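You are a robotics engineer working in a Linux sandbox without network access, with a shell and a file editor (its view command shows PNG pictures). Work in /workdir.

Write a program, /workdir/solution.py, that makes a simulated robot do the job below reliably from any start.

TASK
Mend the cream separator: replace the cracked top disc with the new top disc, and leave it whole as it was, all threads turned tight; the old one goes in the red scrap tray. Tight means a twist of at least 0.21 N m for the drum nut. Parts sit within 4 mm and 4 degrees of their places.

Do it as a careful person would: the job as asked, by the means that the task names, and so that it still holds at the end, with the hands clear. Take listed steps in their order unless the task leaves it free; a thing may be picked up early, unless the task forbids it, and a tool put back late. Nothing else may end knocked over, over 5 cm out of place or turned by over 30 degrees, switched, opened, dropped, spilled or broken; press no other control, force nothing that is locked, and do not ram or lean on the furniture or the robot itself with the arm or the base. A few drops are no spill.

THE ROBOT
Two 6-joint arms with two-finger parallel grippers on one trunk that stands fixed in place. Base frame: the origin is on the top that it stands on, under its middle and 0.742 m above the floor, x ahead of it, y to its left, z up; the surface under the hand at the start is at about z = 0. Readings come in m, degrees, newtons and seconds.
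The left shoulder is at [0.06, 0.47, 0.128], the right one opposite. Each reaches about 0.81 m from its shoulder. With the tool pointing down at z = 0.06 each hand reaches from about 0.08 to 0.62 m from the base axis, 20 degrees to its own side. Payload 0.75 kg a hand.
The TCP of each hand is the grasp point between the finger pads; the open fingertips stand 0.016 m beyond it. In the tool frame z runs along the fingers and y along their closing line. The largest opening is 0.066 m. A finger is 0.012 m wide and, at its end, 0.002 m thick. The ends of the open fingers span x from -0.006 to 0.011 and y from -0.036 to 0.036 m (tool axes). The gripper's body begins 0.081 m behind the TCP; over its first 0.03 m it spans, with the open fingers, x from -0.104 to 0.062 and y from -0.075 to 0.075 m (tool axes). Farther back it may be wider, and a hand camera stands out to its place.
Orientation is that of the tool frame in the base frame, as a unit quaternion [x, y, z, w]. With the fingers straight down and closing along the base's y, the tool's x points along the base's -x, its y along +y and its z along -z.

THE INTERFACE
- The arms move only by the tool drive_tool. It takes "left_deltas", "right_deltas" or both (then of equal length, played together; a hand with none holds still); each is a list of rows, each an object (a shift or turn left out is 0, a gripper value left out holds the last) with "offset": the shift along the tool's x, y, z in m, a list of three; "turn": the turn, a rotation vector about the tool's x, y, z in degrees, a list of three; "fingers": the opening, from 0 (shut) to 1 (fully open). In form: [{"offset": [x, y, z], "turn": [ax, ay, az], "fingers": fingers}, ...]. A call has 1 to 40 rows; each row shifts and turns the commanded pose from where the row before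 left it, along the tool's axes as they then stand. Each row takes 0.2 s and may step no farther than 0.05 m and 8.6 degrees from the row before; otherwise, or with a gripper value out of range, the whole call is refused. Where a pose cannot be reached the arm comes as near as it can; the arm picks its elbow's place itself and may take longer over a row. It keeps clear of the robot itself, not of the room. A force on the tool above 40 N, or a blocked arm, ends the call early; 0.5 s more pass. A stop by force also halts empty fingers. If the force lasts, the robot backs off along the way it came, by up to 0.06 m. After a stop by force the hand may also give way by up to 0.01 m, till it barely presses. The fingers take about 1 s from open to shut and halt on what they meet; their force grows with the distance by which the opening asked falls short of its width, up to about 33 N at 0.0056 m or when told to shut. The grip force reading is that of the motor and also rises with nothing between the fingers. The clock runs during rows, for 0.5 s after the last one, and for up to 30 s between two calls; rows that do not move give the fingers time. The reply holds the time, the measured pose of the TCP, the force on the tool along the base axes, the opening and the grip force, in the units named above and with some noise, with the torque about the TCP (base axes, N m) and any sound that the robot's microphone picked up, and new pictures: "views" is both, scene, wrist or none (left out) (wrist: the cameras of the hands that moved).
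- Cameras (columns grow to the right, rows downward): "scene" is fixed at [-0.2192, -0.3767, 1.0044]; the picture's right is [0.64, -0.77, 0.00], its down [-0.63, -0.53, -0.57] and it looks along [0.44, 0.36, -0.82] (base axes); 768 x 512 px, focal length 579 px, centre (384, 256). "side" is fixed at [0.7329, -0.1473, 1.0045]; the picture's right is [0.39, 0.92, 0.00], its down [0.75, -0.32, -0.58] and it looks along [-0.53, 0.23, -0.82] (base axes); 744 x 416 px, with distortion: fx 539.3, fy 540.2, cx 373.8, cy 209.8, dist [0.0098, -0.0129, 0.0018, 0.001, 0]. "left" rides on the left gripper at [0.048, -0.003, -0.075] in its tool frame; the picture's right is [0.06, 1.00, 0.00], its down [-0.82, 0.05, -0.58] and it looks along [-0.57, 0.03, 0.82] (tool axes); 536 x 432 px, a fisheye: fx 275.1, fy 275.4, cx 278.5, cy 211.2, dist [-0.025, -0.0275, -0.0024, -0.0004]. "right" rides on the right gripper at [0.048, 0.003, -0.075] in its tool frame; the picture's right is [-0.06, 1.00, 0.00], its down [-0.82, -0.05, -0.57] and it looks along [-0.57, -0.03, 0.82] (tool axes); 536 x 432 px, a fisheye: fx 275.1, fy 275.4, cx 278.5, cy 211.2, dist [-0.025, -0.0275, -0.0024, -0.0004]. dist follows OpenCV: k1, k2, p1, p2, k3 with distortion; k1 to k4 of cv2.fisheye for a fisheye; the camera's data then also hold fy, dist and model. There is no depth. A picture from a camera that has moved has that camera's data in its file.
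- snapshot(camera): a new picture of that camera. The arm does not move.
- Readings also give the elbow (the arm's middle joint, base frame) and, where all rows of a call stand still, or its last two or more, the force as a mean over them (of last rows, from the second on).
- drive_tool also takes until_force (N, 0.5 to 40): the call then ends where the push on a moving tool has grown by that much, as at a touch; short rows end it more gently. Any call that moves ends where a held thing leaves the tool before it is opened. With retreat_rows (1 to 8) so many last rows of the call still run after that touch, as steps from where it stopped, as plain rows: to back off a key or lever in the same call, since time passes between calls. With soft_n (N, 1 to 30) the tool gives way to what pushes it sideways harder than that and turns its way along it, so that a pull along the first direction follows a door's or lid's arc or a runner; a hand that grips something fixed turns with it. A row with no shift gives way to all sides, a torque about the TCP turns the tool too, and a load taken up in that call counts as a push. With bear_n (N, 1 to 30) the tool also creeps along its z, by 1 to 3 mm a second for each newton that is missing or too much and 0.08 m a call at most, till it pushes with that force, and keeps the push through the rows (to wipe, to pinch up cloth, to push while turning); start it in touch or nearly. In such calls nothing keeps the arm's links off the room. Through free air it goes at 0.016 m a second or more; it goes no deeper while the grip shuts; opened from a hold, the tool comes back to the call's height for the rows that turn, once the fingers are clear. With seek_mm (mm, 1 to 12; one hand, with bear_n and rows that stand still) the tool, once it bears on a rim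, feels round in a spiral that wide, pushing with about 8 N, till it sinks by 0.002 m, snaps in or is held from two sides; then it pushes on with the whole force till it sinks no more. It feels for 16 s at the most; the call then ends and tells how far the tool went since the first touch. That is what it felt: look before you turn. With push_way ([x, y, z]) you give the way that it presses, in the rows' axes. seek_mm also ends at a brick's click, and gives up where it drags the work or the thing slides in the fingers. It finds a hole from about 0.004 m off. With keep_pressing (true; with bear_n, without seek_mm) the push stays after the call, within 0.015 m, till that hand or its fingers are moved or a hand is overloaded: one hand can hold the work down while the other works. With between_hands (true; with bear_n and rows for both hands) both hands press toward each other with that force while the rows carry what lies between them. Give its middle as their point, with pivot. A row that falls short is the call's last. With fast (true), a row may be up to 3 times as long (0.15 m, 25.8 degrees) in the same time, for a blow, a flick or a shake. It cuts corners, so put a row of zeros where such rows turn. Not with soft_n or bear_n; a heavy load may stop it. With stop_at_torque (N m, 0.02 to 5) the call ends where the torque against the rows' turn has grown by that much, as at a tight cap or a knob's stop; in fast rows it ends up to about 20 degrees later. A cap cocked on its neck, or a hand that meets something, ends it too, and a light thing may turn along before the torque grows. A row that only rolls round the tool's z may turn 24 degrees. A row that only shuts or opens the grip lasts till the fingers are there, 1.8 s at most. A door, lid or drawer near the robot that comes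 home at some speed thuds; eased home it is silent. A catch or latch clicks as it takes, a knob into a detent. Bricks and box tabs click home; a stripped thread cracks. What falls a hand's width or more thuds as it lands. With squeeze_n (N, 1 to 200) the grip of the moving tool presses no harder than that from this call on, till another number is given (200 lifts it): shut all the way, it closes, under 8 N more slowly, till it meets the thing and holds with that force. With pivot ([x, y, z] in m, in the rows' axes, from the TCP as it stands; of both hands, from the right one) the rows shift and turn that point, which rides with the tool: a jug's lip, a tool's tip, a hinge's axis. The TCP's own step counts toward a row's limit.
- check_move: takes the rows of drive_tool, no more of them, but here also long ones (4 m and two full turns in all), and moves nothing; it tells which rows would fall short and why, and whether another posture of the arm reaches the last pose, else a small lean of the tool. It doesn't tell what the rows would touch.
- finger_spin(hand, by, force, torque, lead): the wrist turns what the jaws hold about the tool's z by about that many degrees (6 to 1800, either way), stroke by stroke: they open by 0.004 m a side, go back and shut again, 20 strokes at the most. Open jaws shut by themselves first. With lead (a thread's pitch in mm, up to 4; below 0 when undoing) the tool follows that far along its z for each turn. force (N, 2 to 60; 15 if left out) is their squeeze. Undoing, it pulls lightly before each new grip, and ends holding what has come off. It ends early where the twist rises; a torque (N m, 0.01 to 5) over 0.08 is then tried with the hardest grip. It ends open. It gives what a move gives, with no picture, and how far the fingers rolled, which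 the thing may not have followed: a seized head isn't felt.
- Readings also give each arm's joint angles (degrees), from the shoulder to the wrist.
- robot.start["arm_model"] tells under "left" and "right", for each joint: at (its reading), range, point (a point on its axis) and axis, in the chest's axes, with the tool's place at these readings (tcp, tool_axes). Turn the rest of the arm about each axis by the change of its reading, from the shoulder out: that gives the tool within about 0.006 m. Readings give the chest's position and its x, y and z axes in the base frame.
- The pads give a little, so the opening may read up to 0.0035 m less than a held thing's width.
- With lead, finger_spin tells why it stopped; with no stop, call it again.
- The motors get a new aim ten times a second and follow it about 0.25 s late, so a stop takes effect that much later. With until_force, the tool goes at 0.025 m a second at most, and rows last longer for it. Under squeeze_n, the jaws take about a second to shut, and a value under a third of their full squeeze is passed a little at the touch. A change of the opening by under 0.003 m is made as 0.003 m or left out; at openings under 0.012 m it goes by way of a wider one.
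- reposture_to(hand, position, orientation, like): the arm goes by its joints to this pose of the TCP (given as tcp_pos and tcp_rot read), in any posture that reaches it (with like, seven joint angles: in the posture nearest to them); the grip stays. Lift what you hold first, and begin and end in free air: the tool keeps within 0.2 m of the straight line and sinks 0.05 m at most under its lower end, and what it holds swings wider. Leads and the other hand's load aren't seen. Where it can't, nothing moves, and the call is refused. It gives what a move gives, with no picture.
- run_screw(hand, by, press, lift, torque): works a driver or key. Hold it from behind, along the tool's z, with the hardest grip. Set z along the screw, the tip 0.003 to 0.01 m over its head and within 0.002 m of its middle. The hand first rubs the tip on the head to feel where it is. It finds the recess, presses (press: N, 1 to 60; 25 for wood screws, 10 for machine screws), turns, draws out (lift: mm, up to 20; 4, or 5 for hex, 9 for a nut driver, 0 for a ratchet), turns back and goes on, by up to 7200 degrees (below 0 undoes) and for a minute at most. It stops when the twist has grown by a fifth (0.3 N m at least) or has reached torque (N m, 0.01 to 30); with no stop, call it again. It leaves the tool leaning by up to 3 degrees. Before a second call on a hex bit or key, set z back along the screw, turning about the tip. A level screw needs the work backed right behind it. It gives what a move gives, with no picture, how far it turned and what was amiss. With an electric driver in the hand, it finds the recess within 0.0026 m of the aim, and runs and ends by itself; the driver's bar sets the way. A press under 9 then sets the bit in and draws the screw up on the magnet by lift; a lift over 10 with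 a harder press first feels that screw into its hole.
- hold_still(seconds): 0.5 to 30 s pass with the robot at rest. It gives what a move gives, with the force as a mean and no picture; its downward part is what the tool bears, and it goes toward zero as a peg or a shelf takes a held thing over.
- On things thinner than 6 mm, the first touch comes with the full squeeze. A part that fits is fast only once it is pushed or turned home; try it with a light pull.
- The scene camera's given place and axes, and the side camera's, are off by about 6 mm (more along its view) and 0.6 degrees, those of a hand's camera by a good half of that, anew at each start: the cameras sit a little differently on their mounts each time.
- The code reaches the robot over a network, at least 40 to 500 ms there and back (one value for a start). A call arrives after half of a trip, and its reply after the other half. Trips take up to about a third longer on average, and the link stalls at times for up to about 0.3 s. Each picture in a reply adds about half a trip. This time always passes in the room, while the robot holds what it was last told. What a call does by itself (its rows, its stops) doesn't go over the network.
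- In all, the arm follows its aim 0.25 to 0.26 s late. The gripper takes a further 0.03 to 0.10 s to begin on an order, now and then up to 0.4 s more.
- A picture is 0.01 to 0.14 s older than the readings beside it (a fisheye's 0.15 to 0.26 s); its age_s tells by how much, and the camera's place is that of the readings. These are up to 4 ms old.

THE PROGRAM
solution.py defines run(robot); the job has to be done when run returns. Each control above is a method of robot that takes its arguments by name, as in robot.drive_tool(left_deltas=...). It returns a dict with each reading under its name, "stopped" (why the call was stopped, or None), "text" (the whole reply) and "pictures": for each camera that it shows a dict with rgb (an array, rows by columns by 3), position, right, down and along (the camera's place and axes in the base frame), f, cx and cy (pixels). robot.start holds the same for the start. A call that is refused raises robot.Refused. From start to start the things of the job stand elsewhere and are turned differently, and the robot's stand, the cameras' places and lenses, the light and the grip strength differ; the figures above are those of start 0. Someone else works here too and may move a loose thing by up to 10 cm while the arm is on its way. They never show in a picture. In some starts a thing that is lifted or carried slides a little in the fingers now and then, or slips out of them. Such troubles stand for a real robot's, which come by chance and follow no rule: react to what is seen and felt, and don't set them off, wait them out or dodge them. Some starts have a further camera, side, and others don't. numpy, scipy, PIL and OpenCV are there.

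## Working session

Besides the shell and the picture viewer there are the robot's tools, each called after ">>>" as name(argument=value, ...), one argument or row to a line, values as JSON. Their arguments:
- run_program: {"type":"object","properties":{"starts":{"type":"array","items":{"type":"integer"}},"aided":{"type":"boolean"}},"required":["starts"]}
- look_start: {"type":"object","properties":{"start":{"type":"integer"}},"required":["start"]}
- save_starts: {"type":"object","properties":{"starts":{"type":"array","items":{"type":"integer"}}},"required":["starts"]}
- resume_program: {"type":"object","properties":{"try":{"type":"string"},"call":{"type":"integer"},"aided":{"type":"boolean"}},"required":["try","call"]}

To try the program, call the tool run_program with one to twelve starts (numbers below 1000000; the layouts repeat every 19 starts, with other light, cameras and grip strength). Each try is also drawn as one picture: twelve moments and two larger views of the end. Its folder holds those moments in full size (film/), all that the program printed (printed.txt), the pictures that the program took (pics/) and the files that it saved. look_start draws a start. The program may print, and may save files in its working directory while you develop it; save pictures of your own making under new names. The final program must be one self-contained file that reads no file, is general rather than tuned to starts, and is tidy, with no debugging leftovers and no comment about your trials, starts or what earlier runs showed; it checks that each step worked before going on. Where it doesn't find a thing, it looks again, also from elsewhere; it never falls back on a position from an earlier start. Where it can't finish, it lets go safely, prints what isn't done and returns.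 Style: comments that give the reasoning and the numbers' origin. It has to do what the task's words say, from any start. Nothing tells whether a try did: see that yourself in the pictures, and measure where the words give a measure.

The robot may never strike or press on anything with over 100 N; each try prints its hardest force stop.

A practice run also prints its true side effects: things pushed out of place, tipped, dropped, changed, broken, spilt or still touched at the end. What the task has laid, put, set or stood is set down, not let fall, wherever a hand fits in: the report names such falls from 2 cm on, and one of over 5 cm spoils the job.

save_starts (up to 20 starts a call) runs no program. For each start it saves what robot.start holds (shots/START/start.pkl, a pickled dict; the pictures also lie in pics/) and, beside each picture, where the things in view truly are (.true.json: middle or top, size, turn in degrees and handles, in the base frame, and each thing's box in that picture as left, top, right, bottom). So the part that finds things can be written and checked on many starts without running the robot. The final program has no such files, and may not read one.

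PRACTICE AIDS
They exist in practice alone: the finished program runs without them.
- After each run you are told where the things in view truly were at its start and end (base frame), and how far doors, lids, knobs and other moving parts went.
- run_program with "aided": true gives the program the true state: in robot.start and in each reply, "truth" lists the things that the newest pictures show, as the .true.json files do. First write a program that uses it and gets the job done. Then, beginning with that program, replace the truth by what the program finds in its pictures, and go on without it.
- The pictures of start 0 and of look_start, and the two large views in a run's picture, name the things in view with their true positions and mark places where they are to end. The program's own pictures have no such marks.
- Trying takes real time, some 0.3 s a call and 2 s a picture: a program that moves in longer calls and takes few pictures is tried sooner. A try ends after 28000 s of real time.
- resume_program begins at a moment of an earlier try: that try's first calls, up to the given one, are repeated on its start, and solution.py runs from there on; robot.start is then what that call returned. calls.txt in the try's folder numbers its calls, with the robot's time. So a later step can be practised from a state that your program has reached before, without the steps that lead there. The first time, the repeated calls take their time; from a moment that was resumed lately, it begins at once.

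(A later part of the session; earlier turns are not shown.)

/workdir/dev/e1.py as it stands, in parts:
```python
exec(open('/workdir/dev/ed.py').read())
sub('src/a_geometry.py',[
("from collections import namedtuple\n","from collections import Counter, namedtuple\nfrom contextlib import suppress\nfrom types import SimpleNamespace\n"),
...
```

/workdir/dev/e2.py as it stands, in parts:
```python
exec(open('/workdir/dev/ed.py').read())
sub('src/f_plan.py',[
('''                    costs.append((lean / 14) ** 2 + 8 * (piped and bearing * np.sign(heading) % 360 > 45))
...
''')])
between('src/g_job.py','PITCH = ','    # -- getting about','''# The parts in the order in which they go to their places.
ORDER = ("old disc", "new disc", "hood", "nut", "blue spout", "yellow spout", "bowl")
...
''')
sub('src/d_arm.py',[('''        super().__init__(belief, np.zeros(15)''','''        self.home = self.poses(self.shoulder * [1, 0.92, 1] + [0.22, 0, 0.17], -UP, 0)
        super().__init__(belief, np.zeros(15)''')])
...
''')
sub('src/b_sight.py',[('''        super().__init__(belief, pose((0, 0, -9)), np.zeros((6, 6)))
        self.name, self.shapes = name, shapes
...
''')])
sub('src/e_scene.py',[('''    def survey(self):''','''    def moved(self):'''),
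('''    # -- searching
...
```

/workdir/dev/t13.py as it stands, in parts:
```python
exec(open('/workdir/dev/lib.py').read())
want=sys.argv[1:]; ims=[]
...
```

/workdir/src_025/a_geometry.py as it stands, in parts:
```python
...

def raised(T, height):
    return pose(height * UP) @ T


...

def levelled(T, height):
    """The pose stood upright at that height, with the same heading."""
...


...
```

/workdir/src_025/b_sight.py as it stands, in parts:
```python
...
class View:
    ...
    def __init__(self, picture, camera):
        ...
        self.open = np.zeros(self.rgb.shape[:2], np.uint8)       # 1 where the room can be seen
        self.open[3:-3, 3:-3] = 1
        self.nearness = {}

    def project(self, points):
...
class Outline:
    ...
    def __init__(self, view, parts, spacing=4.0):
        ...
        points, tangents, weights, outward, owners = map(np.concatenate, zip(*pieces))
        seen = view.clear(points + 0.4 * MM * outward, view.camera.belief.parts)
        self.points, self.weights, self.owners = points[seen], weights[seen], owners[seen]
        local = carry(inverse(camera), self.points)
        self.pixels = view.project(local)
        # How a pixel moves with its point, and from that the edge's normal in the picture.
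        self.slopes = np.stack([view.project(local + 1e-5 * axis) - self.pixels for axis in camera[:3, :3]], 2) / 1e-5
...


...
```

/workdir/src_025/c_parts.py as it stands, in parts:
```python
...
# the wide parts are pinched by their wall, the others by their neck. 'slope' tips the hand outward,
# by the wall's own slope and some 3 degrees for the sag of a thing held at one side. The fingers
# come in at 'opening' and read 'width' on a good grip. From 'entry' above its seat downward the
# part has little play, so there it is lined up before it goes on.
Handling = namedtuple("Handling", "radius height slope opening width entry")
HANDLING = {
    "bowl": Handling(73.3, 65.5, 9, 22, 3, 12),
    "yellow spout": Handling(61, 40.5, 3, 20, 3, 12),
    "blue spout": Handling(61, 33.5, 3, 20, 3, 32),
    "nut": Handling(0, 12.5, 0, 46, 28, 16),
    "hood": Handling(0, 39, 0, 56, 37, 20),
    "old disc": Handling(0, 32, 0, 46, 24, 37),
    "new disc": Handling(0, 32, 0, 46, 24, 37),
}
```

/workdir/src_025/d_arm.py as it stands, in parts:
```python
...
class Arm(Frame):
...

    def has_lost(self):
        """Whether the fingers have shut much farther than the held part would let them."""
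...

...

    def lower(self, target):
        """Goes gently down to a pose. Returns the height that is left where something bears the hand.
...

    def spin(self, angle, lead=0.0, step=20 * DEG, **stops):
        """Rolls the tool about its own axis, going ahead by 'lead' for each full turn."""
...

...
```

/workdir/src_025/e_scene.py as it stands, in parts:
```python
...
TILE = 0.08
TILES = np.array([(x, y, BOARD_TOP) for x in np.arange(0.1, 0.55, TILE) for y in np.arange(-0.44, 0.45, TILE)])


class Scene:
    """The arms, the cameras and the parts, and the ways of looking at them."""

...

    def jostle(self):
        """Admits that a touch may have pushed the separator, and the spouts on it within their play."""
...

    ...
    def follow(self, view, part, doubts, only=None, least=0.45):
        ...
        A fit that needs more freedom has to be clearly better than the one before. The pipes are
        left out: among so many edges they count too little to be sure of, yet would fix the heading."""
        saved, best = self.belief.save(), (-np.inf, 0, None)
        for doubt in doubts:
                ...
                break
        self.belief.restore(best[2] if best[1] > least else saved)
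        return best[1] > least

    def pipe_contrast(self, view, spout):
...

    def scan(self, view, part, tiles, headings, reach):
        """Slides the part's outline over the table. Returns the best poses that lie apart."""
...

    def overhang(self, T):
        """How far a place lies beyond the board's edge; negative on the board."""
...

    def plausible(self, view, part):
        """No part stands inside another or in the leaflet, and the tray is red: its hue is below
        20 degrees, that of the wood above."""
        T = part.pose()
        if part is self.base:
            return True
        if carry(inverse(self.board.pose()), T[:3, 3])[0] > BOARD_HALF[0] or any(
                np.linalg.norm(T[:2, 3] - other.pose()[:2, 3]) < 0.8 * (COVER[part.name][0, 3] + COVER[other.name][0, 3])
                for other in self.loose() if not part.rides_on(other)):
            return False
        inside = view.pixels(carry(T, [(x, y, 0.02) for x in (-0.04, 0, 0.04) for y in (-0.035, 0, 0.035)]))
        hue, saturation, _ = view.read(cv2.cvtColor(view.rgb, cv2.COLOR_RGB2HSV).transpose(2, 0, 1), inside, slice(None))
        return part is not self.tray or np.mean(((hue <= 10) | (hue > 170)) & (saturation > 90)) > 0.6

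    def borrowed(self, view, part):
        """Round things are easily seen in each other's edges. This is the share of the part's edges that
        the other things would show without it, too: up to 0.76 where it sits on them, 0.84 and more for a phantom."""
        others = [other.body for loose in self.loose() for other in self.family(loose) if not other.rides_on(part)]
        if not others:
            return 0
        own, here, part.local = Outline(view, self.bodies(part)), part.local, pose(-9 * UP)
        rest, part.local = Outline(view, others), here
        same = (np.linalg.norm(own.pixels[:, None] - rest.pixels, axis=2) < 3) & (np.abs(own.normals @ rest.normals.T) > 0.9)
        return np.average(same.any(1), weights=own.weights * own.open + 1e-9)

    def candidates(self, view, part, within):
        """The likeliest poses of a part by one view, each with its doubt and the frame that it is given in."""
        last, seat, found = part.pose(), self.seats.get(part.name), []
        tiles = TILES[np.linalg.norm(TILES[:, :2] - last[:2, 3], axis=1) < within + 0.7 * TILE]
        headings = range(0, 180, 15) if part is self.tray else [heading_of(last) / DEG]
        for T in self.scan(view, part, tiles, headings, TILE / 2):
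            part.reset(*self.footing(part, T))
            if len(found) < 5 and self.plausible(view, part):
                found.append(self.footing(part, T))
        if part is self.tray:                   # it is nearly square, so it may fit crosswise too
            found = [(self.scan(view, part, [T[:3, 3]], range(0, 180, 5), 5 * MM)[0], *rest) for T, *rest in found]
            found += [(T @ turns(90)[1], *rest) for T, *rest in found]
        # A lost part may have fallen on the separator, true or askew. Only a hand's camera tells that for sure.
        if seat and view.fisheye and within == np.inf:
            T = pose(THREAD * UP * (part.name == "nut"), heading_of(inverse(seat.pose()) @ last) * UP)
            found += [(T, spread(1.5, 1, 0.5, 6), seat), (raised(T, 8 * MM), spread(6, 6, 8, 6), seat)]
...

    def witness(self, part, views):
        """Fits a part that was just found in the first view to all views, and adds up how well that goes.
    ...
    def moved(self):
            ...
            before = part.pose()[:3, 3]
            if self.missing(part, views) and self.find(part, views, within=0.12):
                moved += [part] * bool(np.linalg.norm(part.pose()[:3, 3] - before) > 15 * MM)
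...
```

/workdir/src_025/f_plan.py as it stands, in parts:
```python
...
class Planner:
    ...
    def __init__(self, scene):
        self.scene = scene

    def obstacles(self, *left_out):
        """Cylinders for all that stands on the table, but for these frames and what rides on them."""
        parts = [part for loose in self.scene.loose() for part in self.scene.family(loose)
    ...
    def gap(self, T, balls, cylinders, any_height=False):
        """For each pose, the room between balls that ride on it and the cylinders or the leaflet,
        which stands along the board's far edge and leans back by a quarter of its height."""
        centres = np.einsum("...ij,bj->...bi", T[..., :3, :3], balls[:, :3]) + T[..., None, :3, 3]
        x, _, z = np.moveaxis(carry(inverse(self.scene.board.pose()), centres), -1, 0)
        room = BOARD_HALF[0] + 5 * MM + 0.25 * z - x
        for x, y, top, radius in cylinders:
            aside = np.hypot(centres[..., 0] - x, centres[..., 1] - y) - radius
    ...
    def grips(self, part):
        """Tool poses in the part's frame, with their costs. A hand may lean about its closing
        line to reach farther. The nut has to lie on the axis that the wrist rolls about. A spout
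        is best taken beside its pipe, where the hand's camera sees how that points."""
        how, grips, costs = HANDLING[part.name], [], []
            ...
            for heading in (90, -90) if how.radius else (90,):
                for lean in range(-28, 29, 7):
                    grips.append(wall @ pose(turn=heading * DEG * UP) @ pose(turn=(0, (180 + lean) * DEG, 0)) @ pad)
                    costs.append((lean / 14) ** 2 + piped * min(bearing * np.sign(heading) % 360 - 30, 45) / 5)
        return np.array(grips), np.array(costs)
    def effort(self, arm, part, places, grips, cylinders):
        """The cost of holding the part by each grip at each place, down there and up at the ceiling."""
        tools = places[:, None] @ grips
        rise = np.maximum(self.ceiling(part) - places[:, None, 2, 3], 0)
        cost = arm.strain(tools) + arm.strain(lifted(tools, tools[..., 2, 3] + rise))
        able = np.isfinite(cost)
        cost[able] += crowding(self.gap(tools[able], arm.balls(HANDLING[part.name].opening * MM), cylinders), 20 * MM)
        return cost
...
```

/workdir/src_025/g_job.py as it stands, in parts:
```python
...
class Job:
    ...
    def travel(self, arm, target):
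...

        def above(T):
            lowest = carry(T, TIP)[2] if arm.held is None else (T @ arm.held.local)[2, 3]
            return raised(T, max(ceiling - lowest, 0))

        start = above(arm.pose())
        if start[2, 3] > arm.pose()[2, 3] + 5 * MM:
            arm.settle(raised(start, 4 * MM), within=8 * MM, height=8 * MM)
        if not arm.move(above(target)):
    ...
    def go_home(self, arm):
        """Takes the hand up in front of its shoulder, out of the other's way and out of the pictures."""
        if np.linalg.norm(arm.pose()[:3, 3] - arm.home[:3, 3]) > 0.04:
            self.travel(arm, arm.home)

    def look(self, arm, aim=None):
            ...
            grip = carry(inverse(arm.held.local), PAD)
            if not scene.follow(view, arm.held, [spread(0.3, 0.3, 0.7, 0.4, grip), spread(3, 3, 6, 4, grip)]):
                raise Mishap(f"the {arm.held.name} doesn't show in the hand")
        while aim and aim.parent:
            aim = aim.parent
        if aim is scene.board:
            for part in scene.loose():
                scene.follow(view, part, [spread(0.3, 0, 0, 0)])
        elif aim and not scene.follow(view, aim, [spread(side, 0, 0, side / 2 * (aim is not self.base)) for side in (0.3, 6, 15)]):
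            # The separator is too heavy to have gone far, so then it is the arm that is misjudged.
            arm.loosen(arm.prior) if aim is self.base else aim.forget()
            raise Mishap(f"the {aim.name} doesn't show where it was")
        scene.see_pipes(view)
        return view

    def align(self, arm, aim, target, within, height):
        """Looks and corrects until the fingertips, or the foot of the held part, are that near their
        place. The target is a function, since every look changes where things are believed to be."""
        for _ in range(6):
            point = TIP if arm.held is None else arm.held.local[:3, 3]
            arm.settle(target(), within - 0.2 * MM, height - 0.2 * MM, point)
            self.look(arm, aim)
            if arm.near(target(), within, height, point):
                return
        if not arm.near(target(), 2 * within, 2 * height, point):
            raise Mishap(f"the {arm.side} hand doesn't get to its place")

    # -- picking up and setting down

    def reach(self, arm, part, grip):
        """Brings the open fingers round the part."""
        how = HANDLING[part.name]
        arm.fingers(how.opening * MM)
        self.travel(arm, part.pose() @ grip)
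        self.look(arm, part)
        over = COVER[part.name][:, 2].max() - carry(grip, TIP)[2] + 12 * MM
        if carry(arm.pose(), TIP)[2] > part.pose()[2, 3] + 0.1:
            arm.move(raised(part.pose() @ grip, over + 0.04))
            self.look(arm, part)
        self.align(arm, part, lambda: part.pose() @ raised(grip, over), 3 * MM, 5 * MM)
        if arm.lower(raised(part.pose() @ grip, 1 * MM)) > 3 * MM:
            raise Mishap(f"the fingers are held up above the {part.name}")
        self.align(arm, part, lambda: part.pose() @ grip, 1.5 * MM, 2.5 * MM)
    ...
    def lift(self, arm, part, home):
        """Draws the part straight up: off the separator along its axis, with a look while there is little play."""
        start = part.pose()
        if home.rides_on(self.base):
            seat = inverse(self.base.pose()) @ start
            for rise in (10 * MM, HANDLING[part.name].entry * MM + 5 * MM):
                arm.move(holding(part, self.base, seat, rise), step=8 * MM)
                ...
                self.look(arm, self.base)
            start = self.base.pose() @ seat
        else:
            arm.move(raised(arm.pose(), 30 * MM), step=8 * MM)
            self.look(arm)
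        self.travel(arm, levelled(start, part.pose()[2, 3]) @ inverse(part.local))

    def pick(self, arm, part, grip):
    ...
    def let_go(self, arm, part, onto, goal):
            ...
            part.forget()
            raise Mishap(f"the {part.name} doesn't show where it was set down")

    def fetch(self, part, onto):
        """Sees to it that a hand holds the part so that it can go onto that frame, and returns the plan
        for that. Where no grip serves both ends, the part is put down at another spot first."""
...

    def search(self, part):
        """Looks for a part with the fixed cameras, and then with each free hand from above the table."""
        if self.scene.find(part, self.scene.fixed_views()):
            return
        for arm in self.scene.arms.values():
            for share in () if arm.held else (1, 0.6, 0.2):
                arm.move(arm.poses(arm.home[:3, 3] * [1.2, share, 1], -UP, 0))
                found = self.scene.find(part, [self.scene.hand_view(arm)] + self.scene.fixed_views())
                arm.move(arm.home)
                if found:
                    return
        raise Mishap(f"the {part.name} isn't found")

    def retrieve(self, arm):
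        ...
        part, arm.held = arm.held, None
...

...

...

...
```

```bash
cd /workdir; python - <<'EOF'
exec(open('/workdir/dev/ed.py').read())
sub('a_geometry.py',[
("""def raised(T, height):
    return pose(height * UP) @ T
""","""def raised(T, height, way=UP):
    return pose(height * way) @ T
"""),
("""def levelled(T, height):""","""def tilt_of(T):
    return np.arccos(np.clip(T[2, 2], -1, 1))


def levelled(T, height):"""),
])
sub('b_sight.py',[
("""        self.open[3:-3, 3:-3] = 1
""","""        self.open[3:-3, 3:-3] = 1
        self.glare = cv2.erode(np.uint8(self.rgb.min(2) > 240), np.ones((5, 5)))     # 1 where all is burnt out white
"""),
("""        seen = view.clear(points + 0.4 * MM * outward, view.camera.belief.parts)
        self.points, self.weights, self.owners = points[seen], weights[seen], owners[seen]
        local = carry(inverse(camera), self.points)
        self.pixels = view.project(local)
""","""        # The test starts a little toward the eye, or a foot that is believed a hair too low would sink from sight.
        seen = view.clear(points + 0.4 * MM * outward + 1.5 * MM * unit(eye - points), view.camera.belief.parts)
        self.points, self.owners = points[seen], owners[seen]
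        local = carry(inverse(camera), self.points)
        self.pixels = view.project(local)
        self.weights = weights[seen] * (1 - 0.8 * view.read(view.glare, self.pixels))
"""),
])
sub('c_parts.py',[
("""# by the wall's own slope and some 3 degrees for the sag of a thing held at one side. The fingers
# come in at 'opening' and read 'width' on a good grip. From 'entry' above its seat downward the
# part has little play, so there it is lined up before it goes on.
Handling = namedtuple("Handling", "radius height slope opening width entry")""",
"""# by the wall's own slope and some 3 degrees for the sag of a thing held at one side. The bowl hides
# the separator from the hand's camera, unless that swings out past its rim by a 'lean'. The fingers
# come in at 'opening' and read 'width' on a good grip. From 'entry' above its seat downward the
# part has little play, so there it is lined up before it goes on.
Handling = namedtuple("Handling", "radius height slope lean opening width entry")"""),
("Handling(73.3, 65.5, 9, 22","Handling(73.3, 65.5, 9, -14, 22"),
("Handling(61, 40.5, 3, 20","Handling(61, 40.5, 3, 0, 20"),
("Handling(61, 33.5, 3, 20","Handling(61, 33.5, 3, 0, 20"),
("Handling(0, 12.5, 0, 46","Handling(0, 12.5, 0, 0, 46"),
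("Handling(0, 39, 0, 56","Handling(0, 39, 0, 0, 56"),
('"old disc": Handling(0, 32, 0, 46','"old disc": Handling(0, 32, 0, 0, 46'),
('"new disc": Handling(0, 32, 0, 46','"new disc": Handling(0, 32, 0, 0, 46'),
])
between('d_arm.py','    def lower(self, target):','    def spin(self','''    def lower(self, target, way=UP):
        """Goes gently down to a pose, from that way. Returns the height that is left where something bears
        the hand. A long way ends up to 12 mm too low, so it is aimed short. Friction reads as up to 7 N,
        so a touch takes 10. Pushing on would twist a part in the fingers, unless it is all but seated."""
        left, touches = (self.pose() - target)[:3, 3] @ way, 0
        for _ in range(10):
            if left < 1.5 * MM or touches > (left < 6 * MM):
                break
            ran = self.move(raised(target, min(left / 2, 8 * MM) * (left > 10 * MM), way), step=2 * MM, until_force=10)
            left, touches = (self.pose() - target)[:3, 3] @ way, touches + (not ran or self.push > 12)
        return left

''')
sub('d_arm.py',[("""    def has_lost(self):""","""    def at_home(self):
        return np.linalg.norm(self.pose()[:3, 3] - self.home[:3, 3]) < 0.04

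    def has_lost(self):""")])
sub('e_scene.py',[
("""TILES = np.array([(x, y, BOARD_TOP) for x in np.arange(0.1, 0.55, TILE) for y in np.arange(-0.44, 0.45, TILE)])
""","""TILES = np.array([(x, y, BOARD_TOP) for x in np.arange(0.1, 0.55, TILE) for y in np.arange(-0.44, 0.45, TILE)])
# The ways in which a fallen part may lean or lie, about 15 degrees apart.
ASKEW = [pose(turn=tilt * DEG * turn[:3, 0]) for tilt in range(0, 121, 15)
         for turn in turns(int(15 / max(np.sin(tilt * DEG), 0.04)))]
"""),
("""        left out: among so many edges they count too little to be sure of, yet would fix the heading.\"\"\"""",
"""        left out: among so many edges they count too little to be sure of, yet would fix the heading.
        Returns whether it fits, or None where too little of it is in sight.\"\"\""""),
("""        self.belief.restore(best[2] if best[1] > least else saved)
        return best[1] > least
""","""        self.belief.restore(best[2] if best[1] > least else saved)
        return best[2] and bool(best[1] > least)
"""),
("""    def jostle(self):""","""    def stands(self, part):
        \"\"\"Whether a loose part stands on its foot, if only aslant over the board's edge.\"\"\"
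        return tilt_of(part.pose()) < 22 * DEG and part.pose()[2, 3] < BOARD_TOP + 15 * MM

    def jostle(self):"""),
])
between('e_scene.py','    def scan(self','    def overhang(self','''    def backdrop(self, view, part):
        """The edges of all else that has been found, as they would show without this part."""
        here, part.local = part.local, pose(-9 * UP)
        outline, part.local = Outline(view, [other.body for other in self.belief.parts if other.found()]), here
        return outline

    def scan(self, view, part, tiles, stances, reach):
        """Slides the part's outline over the table in each stance, and returns the best poses that
        lie apart. Edges that belong to other things don't count."""
        edges, known = view.edge_map(3), self.backdrop(view, part)
        taken = np.zeros(edges.shape, np.uint8)
        for pixel, way in zip(known.pixels[known.open], known.bins[known.open]):
            cv2.circle(taken[way], np.int32(pixel), 4, 1, -1)
        edges = np.where(taken, np.minimum(edges, 0), edges)
        steps = np.arange(-reach, reach + MM, 5 * MM)
        shifts = np.array([(x, y, 0) for x in steps for y in steps])
        found, part.parent = [], None
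        for tile in tiles:
            for stance in stances:
                part.local = pose(tile) @ stance
                outline = Outline(view, self.bodies(part))
                some = slice(None, None, len(outline.points) // 300 + 1)
                pixels = view.pixels(outline.points[some] + shifts[:, None])
                weights = outline.weights[some] / (outline.weights[some].sum() + 20)
                scores = view.read(edges, pixels, outline.bins[some]) @ weights
                found.append((scores.max(), pose(shifts[scores.argmax()]) @ part.local))
        best = []
        for _, T in sorted(found, key=lambda item: -item[0])[:200]:
            if all(np.linalg.norm((T - other)[:3, 2:] * [0.04, 1]) > 0.02 for other in best):
                best.append(T)
        return best

''')
between('e_scene.py','    def plausible(self','    def witness(self','''    def plausible(self, view, part):
        """No part stands inside another or in the leaflet, and the tray is red: its hue is below
        20 degrees, that of the wood above."""
        T = part.pose()
        if part is self.base:
            return True
        if carry(inverse(self.board.pose()), T[:3, 3])[0] > BOARD_HALF[0] or self.stands(part) and any(
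                np.linalg.norm(T[:2, 3] - other.pose()[:2, 3]) < 0.8 * (COVER[part.name][0, 3] + COVER[other.name][0, 3])
                for other in self.loose() if not part.rides_on(other)):
            return False
        inside = view.pixels(carry(T, [(x, y, 0.02) for x in (-0.04, 0, 0.04) for y in (-0.035, 0, 0.035)]))
        hue, saturation, _ = view.read(cv2.cvtColor(view.rgb, cv2.COLOR_RGB2HSV).transpose(2, 0, 1), inside, slice(None))
        return part is not self.tray or np.mean(((hue <= 10) | (hue > 170)) & (saturation > 90)) > 0.6

    def borrowed(self, view, part):
        """Round things are easily seen in each other's edges. This is the share of the part's edges that the
        other things would show without it, too: up to 0.76 where it sits on them, 0.84 and more for a phantom."""
        own, rest = Outline(view, self.bodies(part)), self.backdrop(view, part)
        same = (np.linalg.norm(own.pixels[:, None] - rest.pixels, axis=2) < 3) & (np.abs(own.normals @ rest.normals.T) > 0.9)
        return np.average(same.any(1), weights=own.weights * own.open + 1e-9)

    def standing(self, view, part, within=np.inf):
        """The likeliest upright poses of a part by one view, up to that far from where it was.
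        Each comes with its doubt and the frame that both are given in."""
        last, seat, found = part.pose(), self.seats.get(part.name), []
        tiles = TILES[np.linalg.norm(TILES[:, :2] - last[:2, 3], axis=1) < within + 0.7 * TILE]
        for T in self.scan(view, part, tiles, turns(15)[:12] if part is self.tray else [levelled(last, 0) - pose((*last[:2, 3], 0)) + np.eye(4)], TILE / 2):
            part.reset(*self.footing(part, T))
            if len(found) < 5 and self.plausible(view, part):
                found.append(self.footing(part, T))
        if part is self.tray:                   # it is nearly square, so it may fit crosswise too
            found = [(self.scan(view, part, [T[:3, 3]], turns(5)[:36], 5 * MM)[0], *rest) for T, *rest in found]
            found += [(T @ turns(90)[1], *rest) for T, *rest in found]
        # A lost part may have fallen on its seat, true or askew. Only a hand's camera tells that for sure.
        if seat and view.fisheye and within == np.inf:
            T = pose(THREAD * UP * (part.name == "nut"), heading_of(inverse(seat.pose()) @ last) * UP)
            found += [(T, spread(1.5, 1, 0.5, 6), seat), (raised(T, 8 * MM), spread(6, 6, 8, 6), seat)]
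        return found

    def lying(self, view, part):
        """The same for a part that has tumbled off the separator. It may lean on that or lie on
        its shoulder, so it may be nearer to the camera than the scan over the board has it."""
        radius, middle = COVER[part.name][0, 3], COVER[part.name][:, 2].max() / 2 * UP
        stances = [pose(middle * abs(T[2, 2]) + radius * np.sin(tilt_of(T)) * UP) @ T @ pose(-middle) for T in ASKEW]
        tiles, found = TILES[np.linalg.norm(TILES[:, :2] - self.base.pose()[:2, 3], axis=1) < 0.25], []
        for T in self.scan(view, part, tiles, stances, TILE / 2)[:8]:
            nearer = np.r_[0.05 * (carry(inverse(T), view.camera.pose()[:3, 3]) - middle), 0, 0, 0]
            found.append((T, spread(6, 6, 8, 8, middle) + np.outer(nearer, nearer), None))
        return found

    def find(self, part, views, candidates):
        """Searches each view for the part, and takes the pose that all the views together bear out best."""
        saved, best = self.belief.save(), (0, None)
        for view in views:
            for candidate in candidates(view, part):
                self.belief.restore(saved)
                part.reset(*candidate)
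                score = self.witness(part, [view] + [other for other in views if other is not view])
                if score > best[0] and self.plausible(view, part) and self.borrowed(view, part) < 0.82:
                    best = score, self.belief.save()
            self.belief.restore(saved)
        self.belief.restore(best[1] or saved)
        return best[1] is not None

''')
sub('e_scene.py',[("[levelled(last, 0) - pose((*last[:2, 3], 0)) + np.eye(4)], TILE / 2):","[pose(turn=heading_of(last) * UP)], TILE / 2):"),
("self.find(part, views, within=0.12)","self.find(part, views, partial(self.standing, within=0.12))")])
EOF
grep -n "def __init__(self, view, parts, spacing" -A12 src/b_sight.py | head -20
```

```text
192:    def __init__(self, view, parts, spacing=4.0):
193-        camera = view.camera.pose()
194-        eye, pieces = camera[:3, 3], []
195-        for number, part in enumerate(parts):
196-            T = part.pose()
197-            gap = spacing * np.linalg.norm(T[:3, 3] + 0.03 * T[:3, 2] - eye) / view.focal[0]
198-            for shape in part.shapes:
199-                points, tangents, weights, outward = shape.contour(carry(inverse(T), eye), gap)
200-                pieces.append((carry(T, points), tangents @ T[:3, :3].T, weights, outward @ T[:3, :3].T,
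201-                               np.full(len(points), number)))
202-        points, tangents, weights, outward, owners = map(np.concatenate, zip(*pieces))
203-        # The test starts a little toward the eye, or a foot that is believed a hair too low would sink from sight.
204-        seen = view.clear(points + 0.4 * MM * outward + 1.5 * MM * unit(eye - points), view.camera.belief.parts)
```

```bash
cd /workdir; python - <<'EOF'
exec(open('/workdir/dev/ed.py').read())
sub('e_scene.py',[("""        outline, part.local = Outline(view, [other.body for other in self.belief.parts if other.found()]), here
""","""        outline = Outline(view, [other.body for other in self.belief.parts if other.found() or other is part])
        part.local = here
""")])
sub('f_plan.py',[
("""        self.scene = scene

""","""        self.scene = scene
        self.failures = []      # the tool poses at which something went wrong

"""),
("""        \"\"\"For each pose, the room between balls that ride on it and the cylinders or the leaflet,
        which stands along the board's far edge and leans back by a quarter of its height.\"\"\"""",
"""        \"\"\"For each pose, the room between balls that ride on it and the cylinders or the leaflet, which stands along
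        the board's far edge and leans back by a quarter of its height. Only the fingers' ends may near the board.\"\"\""""),
("""        room = BOARD_HALF[0] + 5 * MM + 0.25 * z - x
""","""        room = np.minimum(BOARD_HALF[0] + 5 * MM + 0.25 * z - x, z - BOARD_TOP + (any_height | (balls[:, 3] < 15 * MM)))
"""),
("""                for lean in range(-28, 29, 7):""","""                for lean in range(-49, 50, 7):"""),
("""costs.append((lean / 14) ** 2 +""","""costs.append(((lean - how.lean) / 14) ** 2 +"""),
("""        line to reach farther. The nut has to lie on the axis that the wrist rolls about. A spout
        is best taken beside its pipe, where the hand's camera sees how that points.\"\"\"""",
"""        line, to reach farther or to right a fallen part. The nut has to lie on the axis that the wrist
        rolls about. A spout is best taken beside its pipe, where the hand's camera sees how that points.\"\"\""""),
("""        \"\"\"The cost of holding the part by each grip at each place, down there and up at the ceiling.\"\"\"""",
"""        \"\"\"The cost of holding the part by each grip at each place, down there and up at the ceiling.
        A hand isn't held again within 4 cm and 20 degrees of where it has failed twice.\"\"\""""),
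("""        able = np.isfinite(cost)
""","""        cost += crowding(2.0 - sum((np.linalg.norm((tools - T)[..., :2, 3], axis=-1) < 0.04)
                                   & (np.linalg.norm((tools - T)[..., :3, :3], axis=(-1, -2)) < 0.5) for T in self.failures), 2)
        able = np.isfinite(cost)
"""),
])
sub('g_job.py',[
("""        def above(T):
            lowest = carry(T, TIP)[2] if arm.held is None else (T @ arm.held.local)[2, 3]
            return raised(T, max(ceiling - lowest, 0))
""","""        def above(T):
            lowest = carry(T, TIP)[2]
            if arm.held:        # a tilted part's rim hangs low, and by half as much again while it is righted
                held = T @ arm.held.local
                lowest = held[2, 3] - 1.5 * COVER[arm.held.name][0, 3] * np.sin(tilt_of(held))
            return raised(T, max(ceiling - lowest, 0))
"""),
("""        if np.linalg.norm(arm.pose()[:3, 3] - arm.home[:3, 3]) > 0.04:
""","""        if not arm.at_home():
"""),
("""            if not scene.follow(view, arm.held, [spread(0.3, 0.3, 0.7, 0.4, grip), spread(3, 3, 6, 4, grip)]):
""","""            if not (scene.follow(view, arm.held, [spread(0.3, 0.3, 0.7, 0.4, grip), spread(3, 3, 6, 4, grip)])
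                    or scene.follow(view, arm.held, [spread(5, 5, 15, 10, grip)], least=0.6)):
"""),
("""        while aim and aim.parent:
            aim = aim.parent
        if aim is scene.board:
            for part in scene.loose():
                scene.follow(view, part, [spread(0.3, 0, 0, 0)])
        elif aim and not scene.follow(view, aim, [spread(side, 0, 0, side / 2 * (aim is not self.base)) for side in (0.3, 6, 15)]):
            # The separator is too heavy to have gone far, so then it is the arm that is misjudged.
            arm.loosen(arm.prior) if aim is self.base else aim.forget()
            raise Mishap(f"the {aim.name} doesn't show where it was")
        scene.see_pipes(view)
        return view
""","""        if aim is scene.board:
            for part in scene.loose():
                scene.follow(view, part, [spread(0.3, 0, 0, 0)])
        elif aim:
            self.sight(arm, view, aim)
        scene.see_pipes(view)
        return view

    def sight(self, arm, view, aim):
        \"\"\"Sees the aim together with what it rests on. The separator is too heavy to have gone far,
        so where that doesn't fit, it is the arm or a part on top that is misjudged.\"\"\"
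        whole = aim
        while whole.parent:
            whole = whole.parent
        doubts = [spread(side, 0, 0, side / 2 * (whole is not self.base)) for side in (0.3, 6, 15)]
        if self.scene.follow(view, whole, doubts) is not False:
            return
        if whole is self.base:
            arm.loosen(arm.prior)
            if aim in self.parts.values() and aim is not whole:
                aim.loosen(spread(3, 3, 4, 0))
        else:
            whole.forget()
        raise Mishap(f"the {whole.name} doesn't show where it was")
"""),
("""        \"\"\"Brings the open fingers round the part.\"\"\"
        how = HANDLING[part.name]
        arm.fingers(how.opening * MM)
        self.travel(arm, part.pose() @ grip)
        self.look(arm, part)
        over = COVER[part.name][:, 2].max() - carry(grip, TIP)[2] + 12 * MM
        if carry(arm.pose(), TIP)[2] > part.pose()[2, 3] + 0.1:
            arm.move(raised(part.pose() @ grip, over + 0.04))
            self.look(arm, part)
        self.align(arm, part, lambda: part.pose() @ raised(grip, over), 3 * MM, 5 * MM)
        if arm.lower(raised(part.pose() @ grip, 1 * MM)) > 3 * MM:
""","""        \"\"\"Brings the open fingers round the part, along its axis from 12 mm over its top.\"\"\"
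        over = raised(grip, COVER[part.name][:, 2].max() - carry(grip, TIP)[2] + 12 * MM)
        arm.fingers(HANDLING[part.name].opening * MM)
        self.travel(arm, part.pose() @ over)
        self.look(arm, part)
        if arm.pose()[2, 3] > (part.pose() @ over)[2, 3] + 0.055:
            arm.move(raised(part.pose() @ over, 0.04))
            self.look(arm, part)
        self.align(arm, part, lambda: part.pose() @ over, 3 * MM, 5 * MM)
        if arm.lower(part.pose() @ raised(grip, 1 * MM), part.pose()[:3, 2]) > 3 * MM:
"""),
("""        start = part.pose()
        if home.rides_on(self.base):
            seat = inverse(self.base.pose()) @ start
""","""        if home.rides_on(self.base):
            seat = inverse(self.base.pose()) @ part.pose()
"""),
("""            start = self.base.pose() @ seat
""",""),
("""        self.travel(arm, levelled(start, part.pose()[2, 3]) @ inverse(part.local))
""",""),
("""            raise Mishap(f"the {part.name} doesn't show where it was set down")
""","""            raise Mishap(f"the {part.name} doesn't show where it was set down")
        if self.in_place(part):         # its seat now holds it, whatever dim pictures may suggest later
            part.reset(levelled(part.local, goal[2, 3]), spread(0.7, 0.2, 0.1, 0.7), onto)
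"""),
("""        if not self.scene.find(part, [self.scene.hand_view(arm)] + self.scene.fixed_views()):
""","""        if not self.scene.find(part, [self.scene.hand_view(arm)] + self.scene.fixed_views(), self.scene.standing):
"""),
("""                failures += 1
""","""                self.planner.failures += [arm.pose() for arm in self.scene.arms.values() if not arm.at_home()]
                failures += 1
"""),
])
between('g_job.py','    def search(self, part):','    def retrieve(self','''    def search(self, part):
        """Looks for a part with the fixed cameras, and then with each free hand from above the table.
        A part that isn't found standing may have fallen over."""
        scene = self.scene
        for candidates in (scene.standing, scene.lying) if part.name in HANDLING else (scene.standing,):
            if scene.find(part, scene.fixed_views(), candidates):
                return
            for arm in scene.arms.values():
                for share in () if arm.held else (1, 0.6, 0.2):
                    arm.move(arm.poses(arm.home[:3, 3] * [1.2, share, 1], -UP, 0))
                    found = scene.find(part, [scene.hand_view(arm)] + scene.fixed_views(), candidates)
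                    arm.move(arm.home)
                    if found:
                        return
        raise Mishap(f"the {part.name} isn't found")

''')
between('g_job.py','    def advance(self','    def work(self','''    def advance(self, part, *later):
        """Does the next step toward getting a part to its place. What has fallen over is stood up
        first, and what lies over the part comes off, from the top down."""
        fallen = [other for other in self.scene.loose() if not self.scene.stands(other)]
        over = [other for other in later if other.parent is not None] + fallen
        for arm in self.scene.arms.values():
            if arm.held not in (None, part) or arm.held and over:
                return self.park(arm)
        if over:
            if over[-1] is self.nut and self.on_thread():
                self.unscrew()
            self.transfer(over[-1], self.scene.board)
        elif part is self.nut:
            self.screw_down()
        else:
            self.transfer(part, self.homes[part.name])

''')
EOF
cat > dev/lost2.py <<'EOF'
"""lost2.py run... : stores the state at every search for a lost part with fixed views or hand views (replays the run's own program)"""
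import sys,pickle,os,numpy as np,re
RUN=os.path.abspath(sys.argv[1]); last=int(sys.argv[2])
exec(compile(open(RUN+'/solution.py').read().split('# =================================================================== development wrapper')[0],'solution.py','exec'))
L=[]
with open(RUN+'/log.pkl','rb') as f:
    while True:
        try: L.append(pickle.load(f))
        except EOFError: break
drops={int(x) for x in re.findall(r'\[(\d+)\] DROP',open(RUN+'/printed.txt').read())}
class Done(BaseException): pass
class R:
    start=L[0][2]; n=0; Refused=KeyError
    def nxt(s,kind):
        s.n+=1+(s.n in drops)
        if s.n>=min(len(L),last) or L[s.n][0]!=kind: raise Done
        return L[s.n][2]
    def snapshot(s,camera): return s.nxt('snapshot')
    def drive_tool(s,**k): return s.nxt('drive')
    def __reduce__(s): return (int,())
r=R(); out=[]; orig=Scene.find
def find(self,part,views,*a,**k):
    if r.n>int(sys.argv[3]):
        truth=[t for k_,a_,rep in L[r.n-2:r.n+40] for t in rep.get('truth',[]) if 'centre' in t]
        out.append((os.path.basename(RUN),r.n,part.name,truth,pickle.dumps((self,views,part))))
    return orig(self,part,views,*a,**k)
Scene.find=find; print_=print; print=lambda *a:None
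try: Job(r).work()
except Done: pass
print_(os.path.basename(RUN),r.n,last,[o[1:3] for o in out]); pickle.dump(out,open('/workdir/cases/tilt_%s.pkl'%os.path.basename(RUN),'wb'))
EOF
export OMP_NUM_THREADS=1 OPENBLAS_NUM_THREADS=1
(python dev/lost2.py runs/025_start200002 148 100; python dev/lost2.py runs/024_start54545 75 40) & python dev/lost2.py runs/024_start98989 700 660; wait
```

```text
025_start200002 148 148 [(113, 'blue spout'), (118, 'blue spout'), (122, 'blue spout'), (127, 'blue spout'), (132, 'blue spout'), (137, 'blue spout'), (142, 'blue spout'), (147, 'blue spout')]
024_start54545 75 75 [(46, 'bowl'), (49, 'bowl'), (52, 'bowl'), (56, 'bowl'), (60, 'bowl'), (64, 'bowl'), (70, 'base')]
024_start98989 700 700 [(666, 'bowl')]
```

```bash
cd /workdir; cat > dev/t15.py <<'EOF'
"""t15.py case.pkl n... : the finder for fallen parts"""
exec(open('/workdir/dev/lib.py').read())
ims=[]
for run,n,name,truth,blob in pickle.load(open(sys.argv[1],'rb')):
    if name=='base' or len(sys.argv)>3 and str(n) not in sys.argv[3:]: continue
    scene,views,part=pickle.loads(blob)
    for v in views: v.glare=cv2.erode(np.uint8(v.rgb.min(2) > 240), np.ones((5, 5)))
    ow=Scene.witness; out=[]; t=time.time(); h=COVER[name][:,2].max()
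    def wit(self,part,vs):
        r=ow(self,part,vs); out.append('-')
        if r>0: out[-1]=('%.0f/b%.2f %s t%.0f'%(r,self.borrowed(vs[0],part),(carry(part.pose(),[0,0,h/2])/MM).round(0),tilt_of(part.pose())/DEG))+('' if self.plausible(vs[0],part) else 'x')
        return r
    Scene.witness=wit; ok=scene.find(part,views,scene.lying); Scene.witness=ow
    tr=[x for x in truth if NAMES.get(x['name'])==name]
    print(run[9:],n,name,len(views),ok,'%.0fs'%(time.time()-t),(tr[-1]['centre'],tr[-1]['tilt']) if tr else '',' '.join(out),flush=True)
    ims+=[draw(v,[part] if part.found() else [],1,'%s %d'%(run,n)) for v in views]
if ims: sheet(ims,3,sys.argv[2])
EOF
export OMP_NUM_THREADS=1 OPENBLAS_NUM_THREADS=1
timeout 570 python dev/t15.py cases/tilt_025_start200002.pkl v/a.png 118 113 132 > v/l1.txt 2>&1 &
(timeout 300 python dev/t15.py cases/tilt_024_start54545.pkl v/b.png 49 60; timeout 250 python dev/t15.py cases/tilt_024_start98989.pkl v/c.png) > v/l2.txt 2>&1; wait; cat v/l1.txt v/l2.txt
```

```text
200002 113 blue spout 3 True 79s  89/b0.07 [272. 110.  67.] t40 88/b0.06 [273. 109.  67.] t40 - 52/b0.07 [274. 108.  65.] t140 - 83/b0.06 [273. 110.  67.] t40 - 85/b0.07 [273. 110.  67.] t40 84/b0.02 [274. 109.  68.] t41 - - - - - 79/b0.02 [273. 107.  66.] t40 - - 76/b0.14 [276. 107.  69.] t41 - - - - 24/b0.09 [337.  20. 162.] t56 -
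200002 118 blue spout 2 True 43s  56/b0.01 [273. 110.  67.] t40 - - - - - - 36/b0.02 [272. 109.  64.] t43 45/b0.07 [274. 110.  65.] t41 31/b0.02 [275. 109.  58.] t33 - 36/b0.01 [291.  89.  29.] t37 33/b0.02 [286.  97.  37.] t29 - 25/b0.05 [278. 111.  37.] t32 29/b0.06 [285. 104.  55.] t63
200002 132 blue spout 3 True 72s  80/b0.05 [273. 110.  67.] t40 41/b0.00 [519. 228.  79.] t122x - - 79/b0.05 [273. 110.  67.] t40 - - - 78/b0.02 [274. 110.  67.] t40 - - - - - - - - - - - - - - -
54545 49 bowl 1 True 24s ([0.465, -0.106, 0.081], 61) - 23/b0.00 [497. 147. 140.] t49 - 19/b0.09 [ 478. -108.   81.] t59 - - 21/b0.08 [ 475. -108.   80.] t59 -
54545 60 bowl 2 True 55s ([0.465, -0.106, 0.081], 61) 26/b0.03 [202. -36. 103.] t104 31/b0.00 [198.  47. 103.] t104 - - - 39/b0.00 [542. 171.  92.] t126x - - - - - - - - - -
98989 666 bowl 3 True 72s ([0.371, -0.155, 0.082], 81) - - 35/b0.10 [ 394. -151.   86.] t83 - - 35/b0.10 [ 394. -149.   86.] t83 - - - - - - - - - - - - - - - - - -
```

```bash
cd /workdir; python - <<'EOF'
import cv2,numpy as np
a,b,c=[cv2.imread('/workdir/v/%s.png'%x) for x in 'abc']
print(a.shape,b.shape,c.shape)
W=max(x.shape[1] for x in (a,b,c)); 
im=np.vstack([np.pad(x,((0,0),(0,W-x.shape[1]),(0,0))) for x in (a[:512],b,c)])
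cv2.imwrite('/workdir/v/d.png',cv2.resize(im,None,fx=0.8,fy=0.8,interpolation=cv2.INTER_AREA))
EOF
```

```text
(1536, 2304, 3) (512, 2304, 3) (512, 2304, 3)
```

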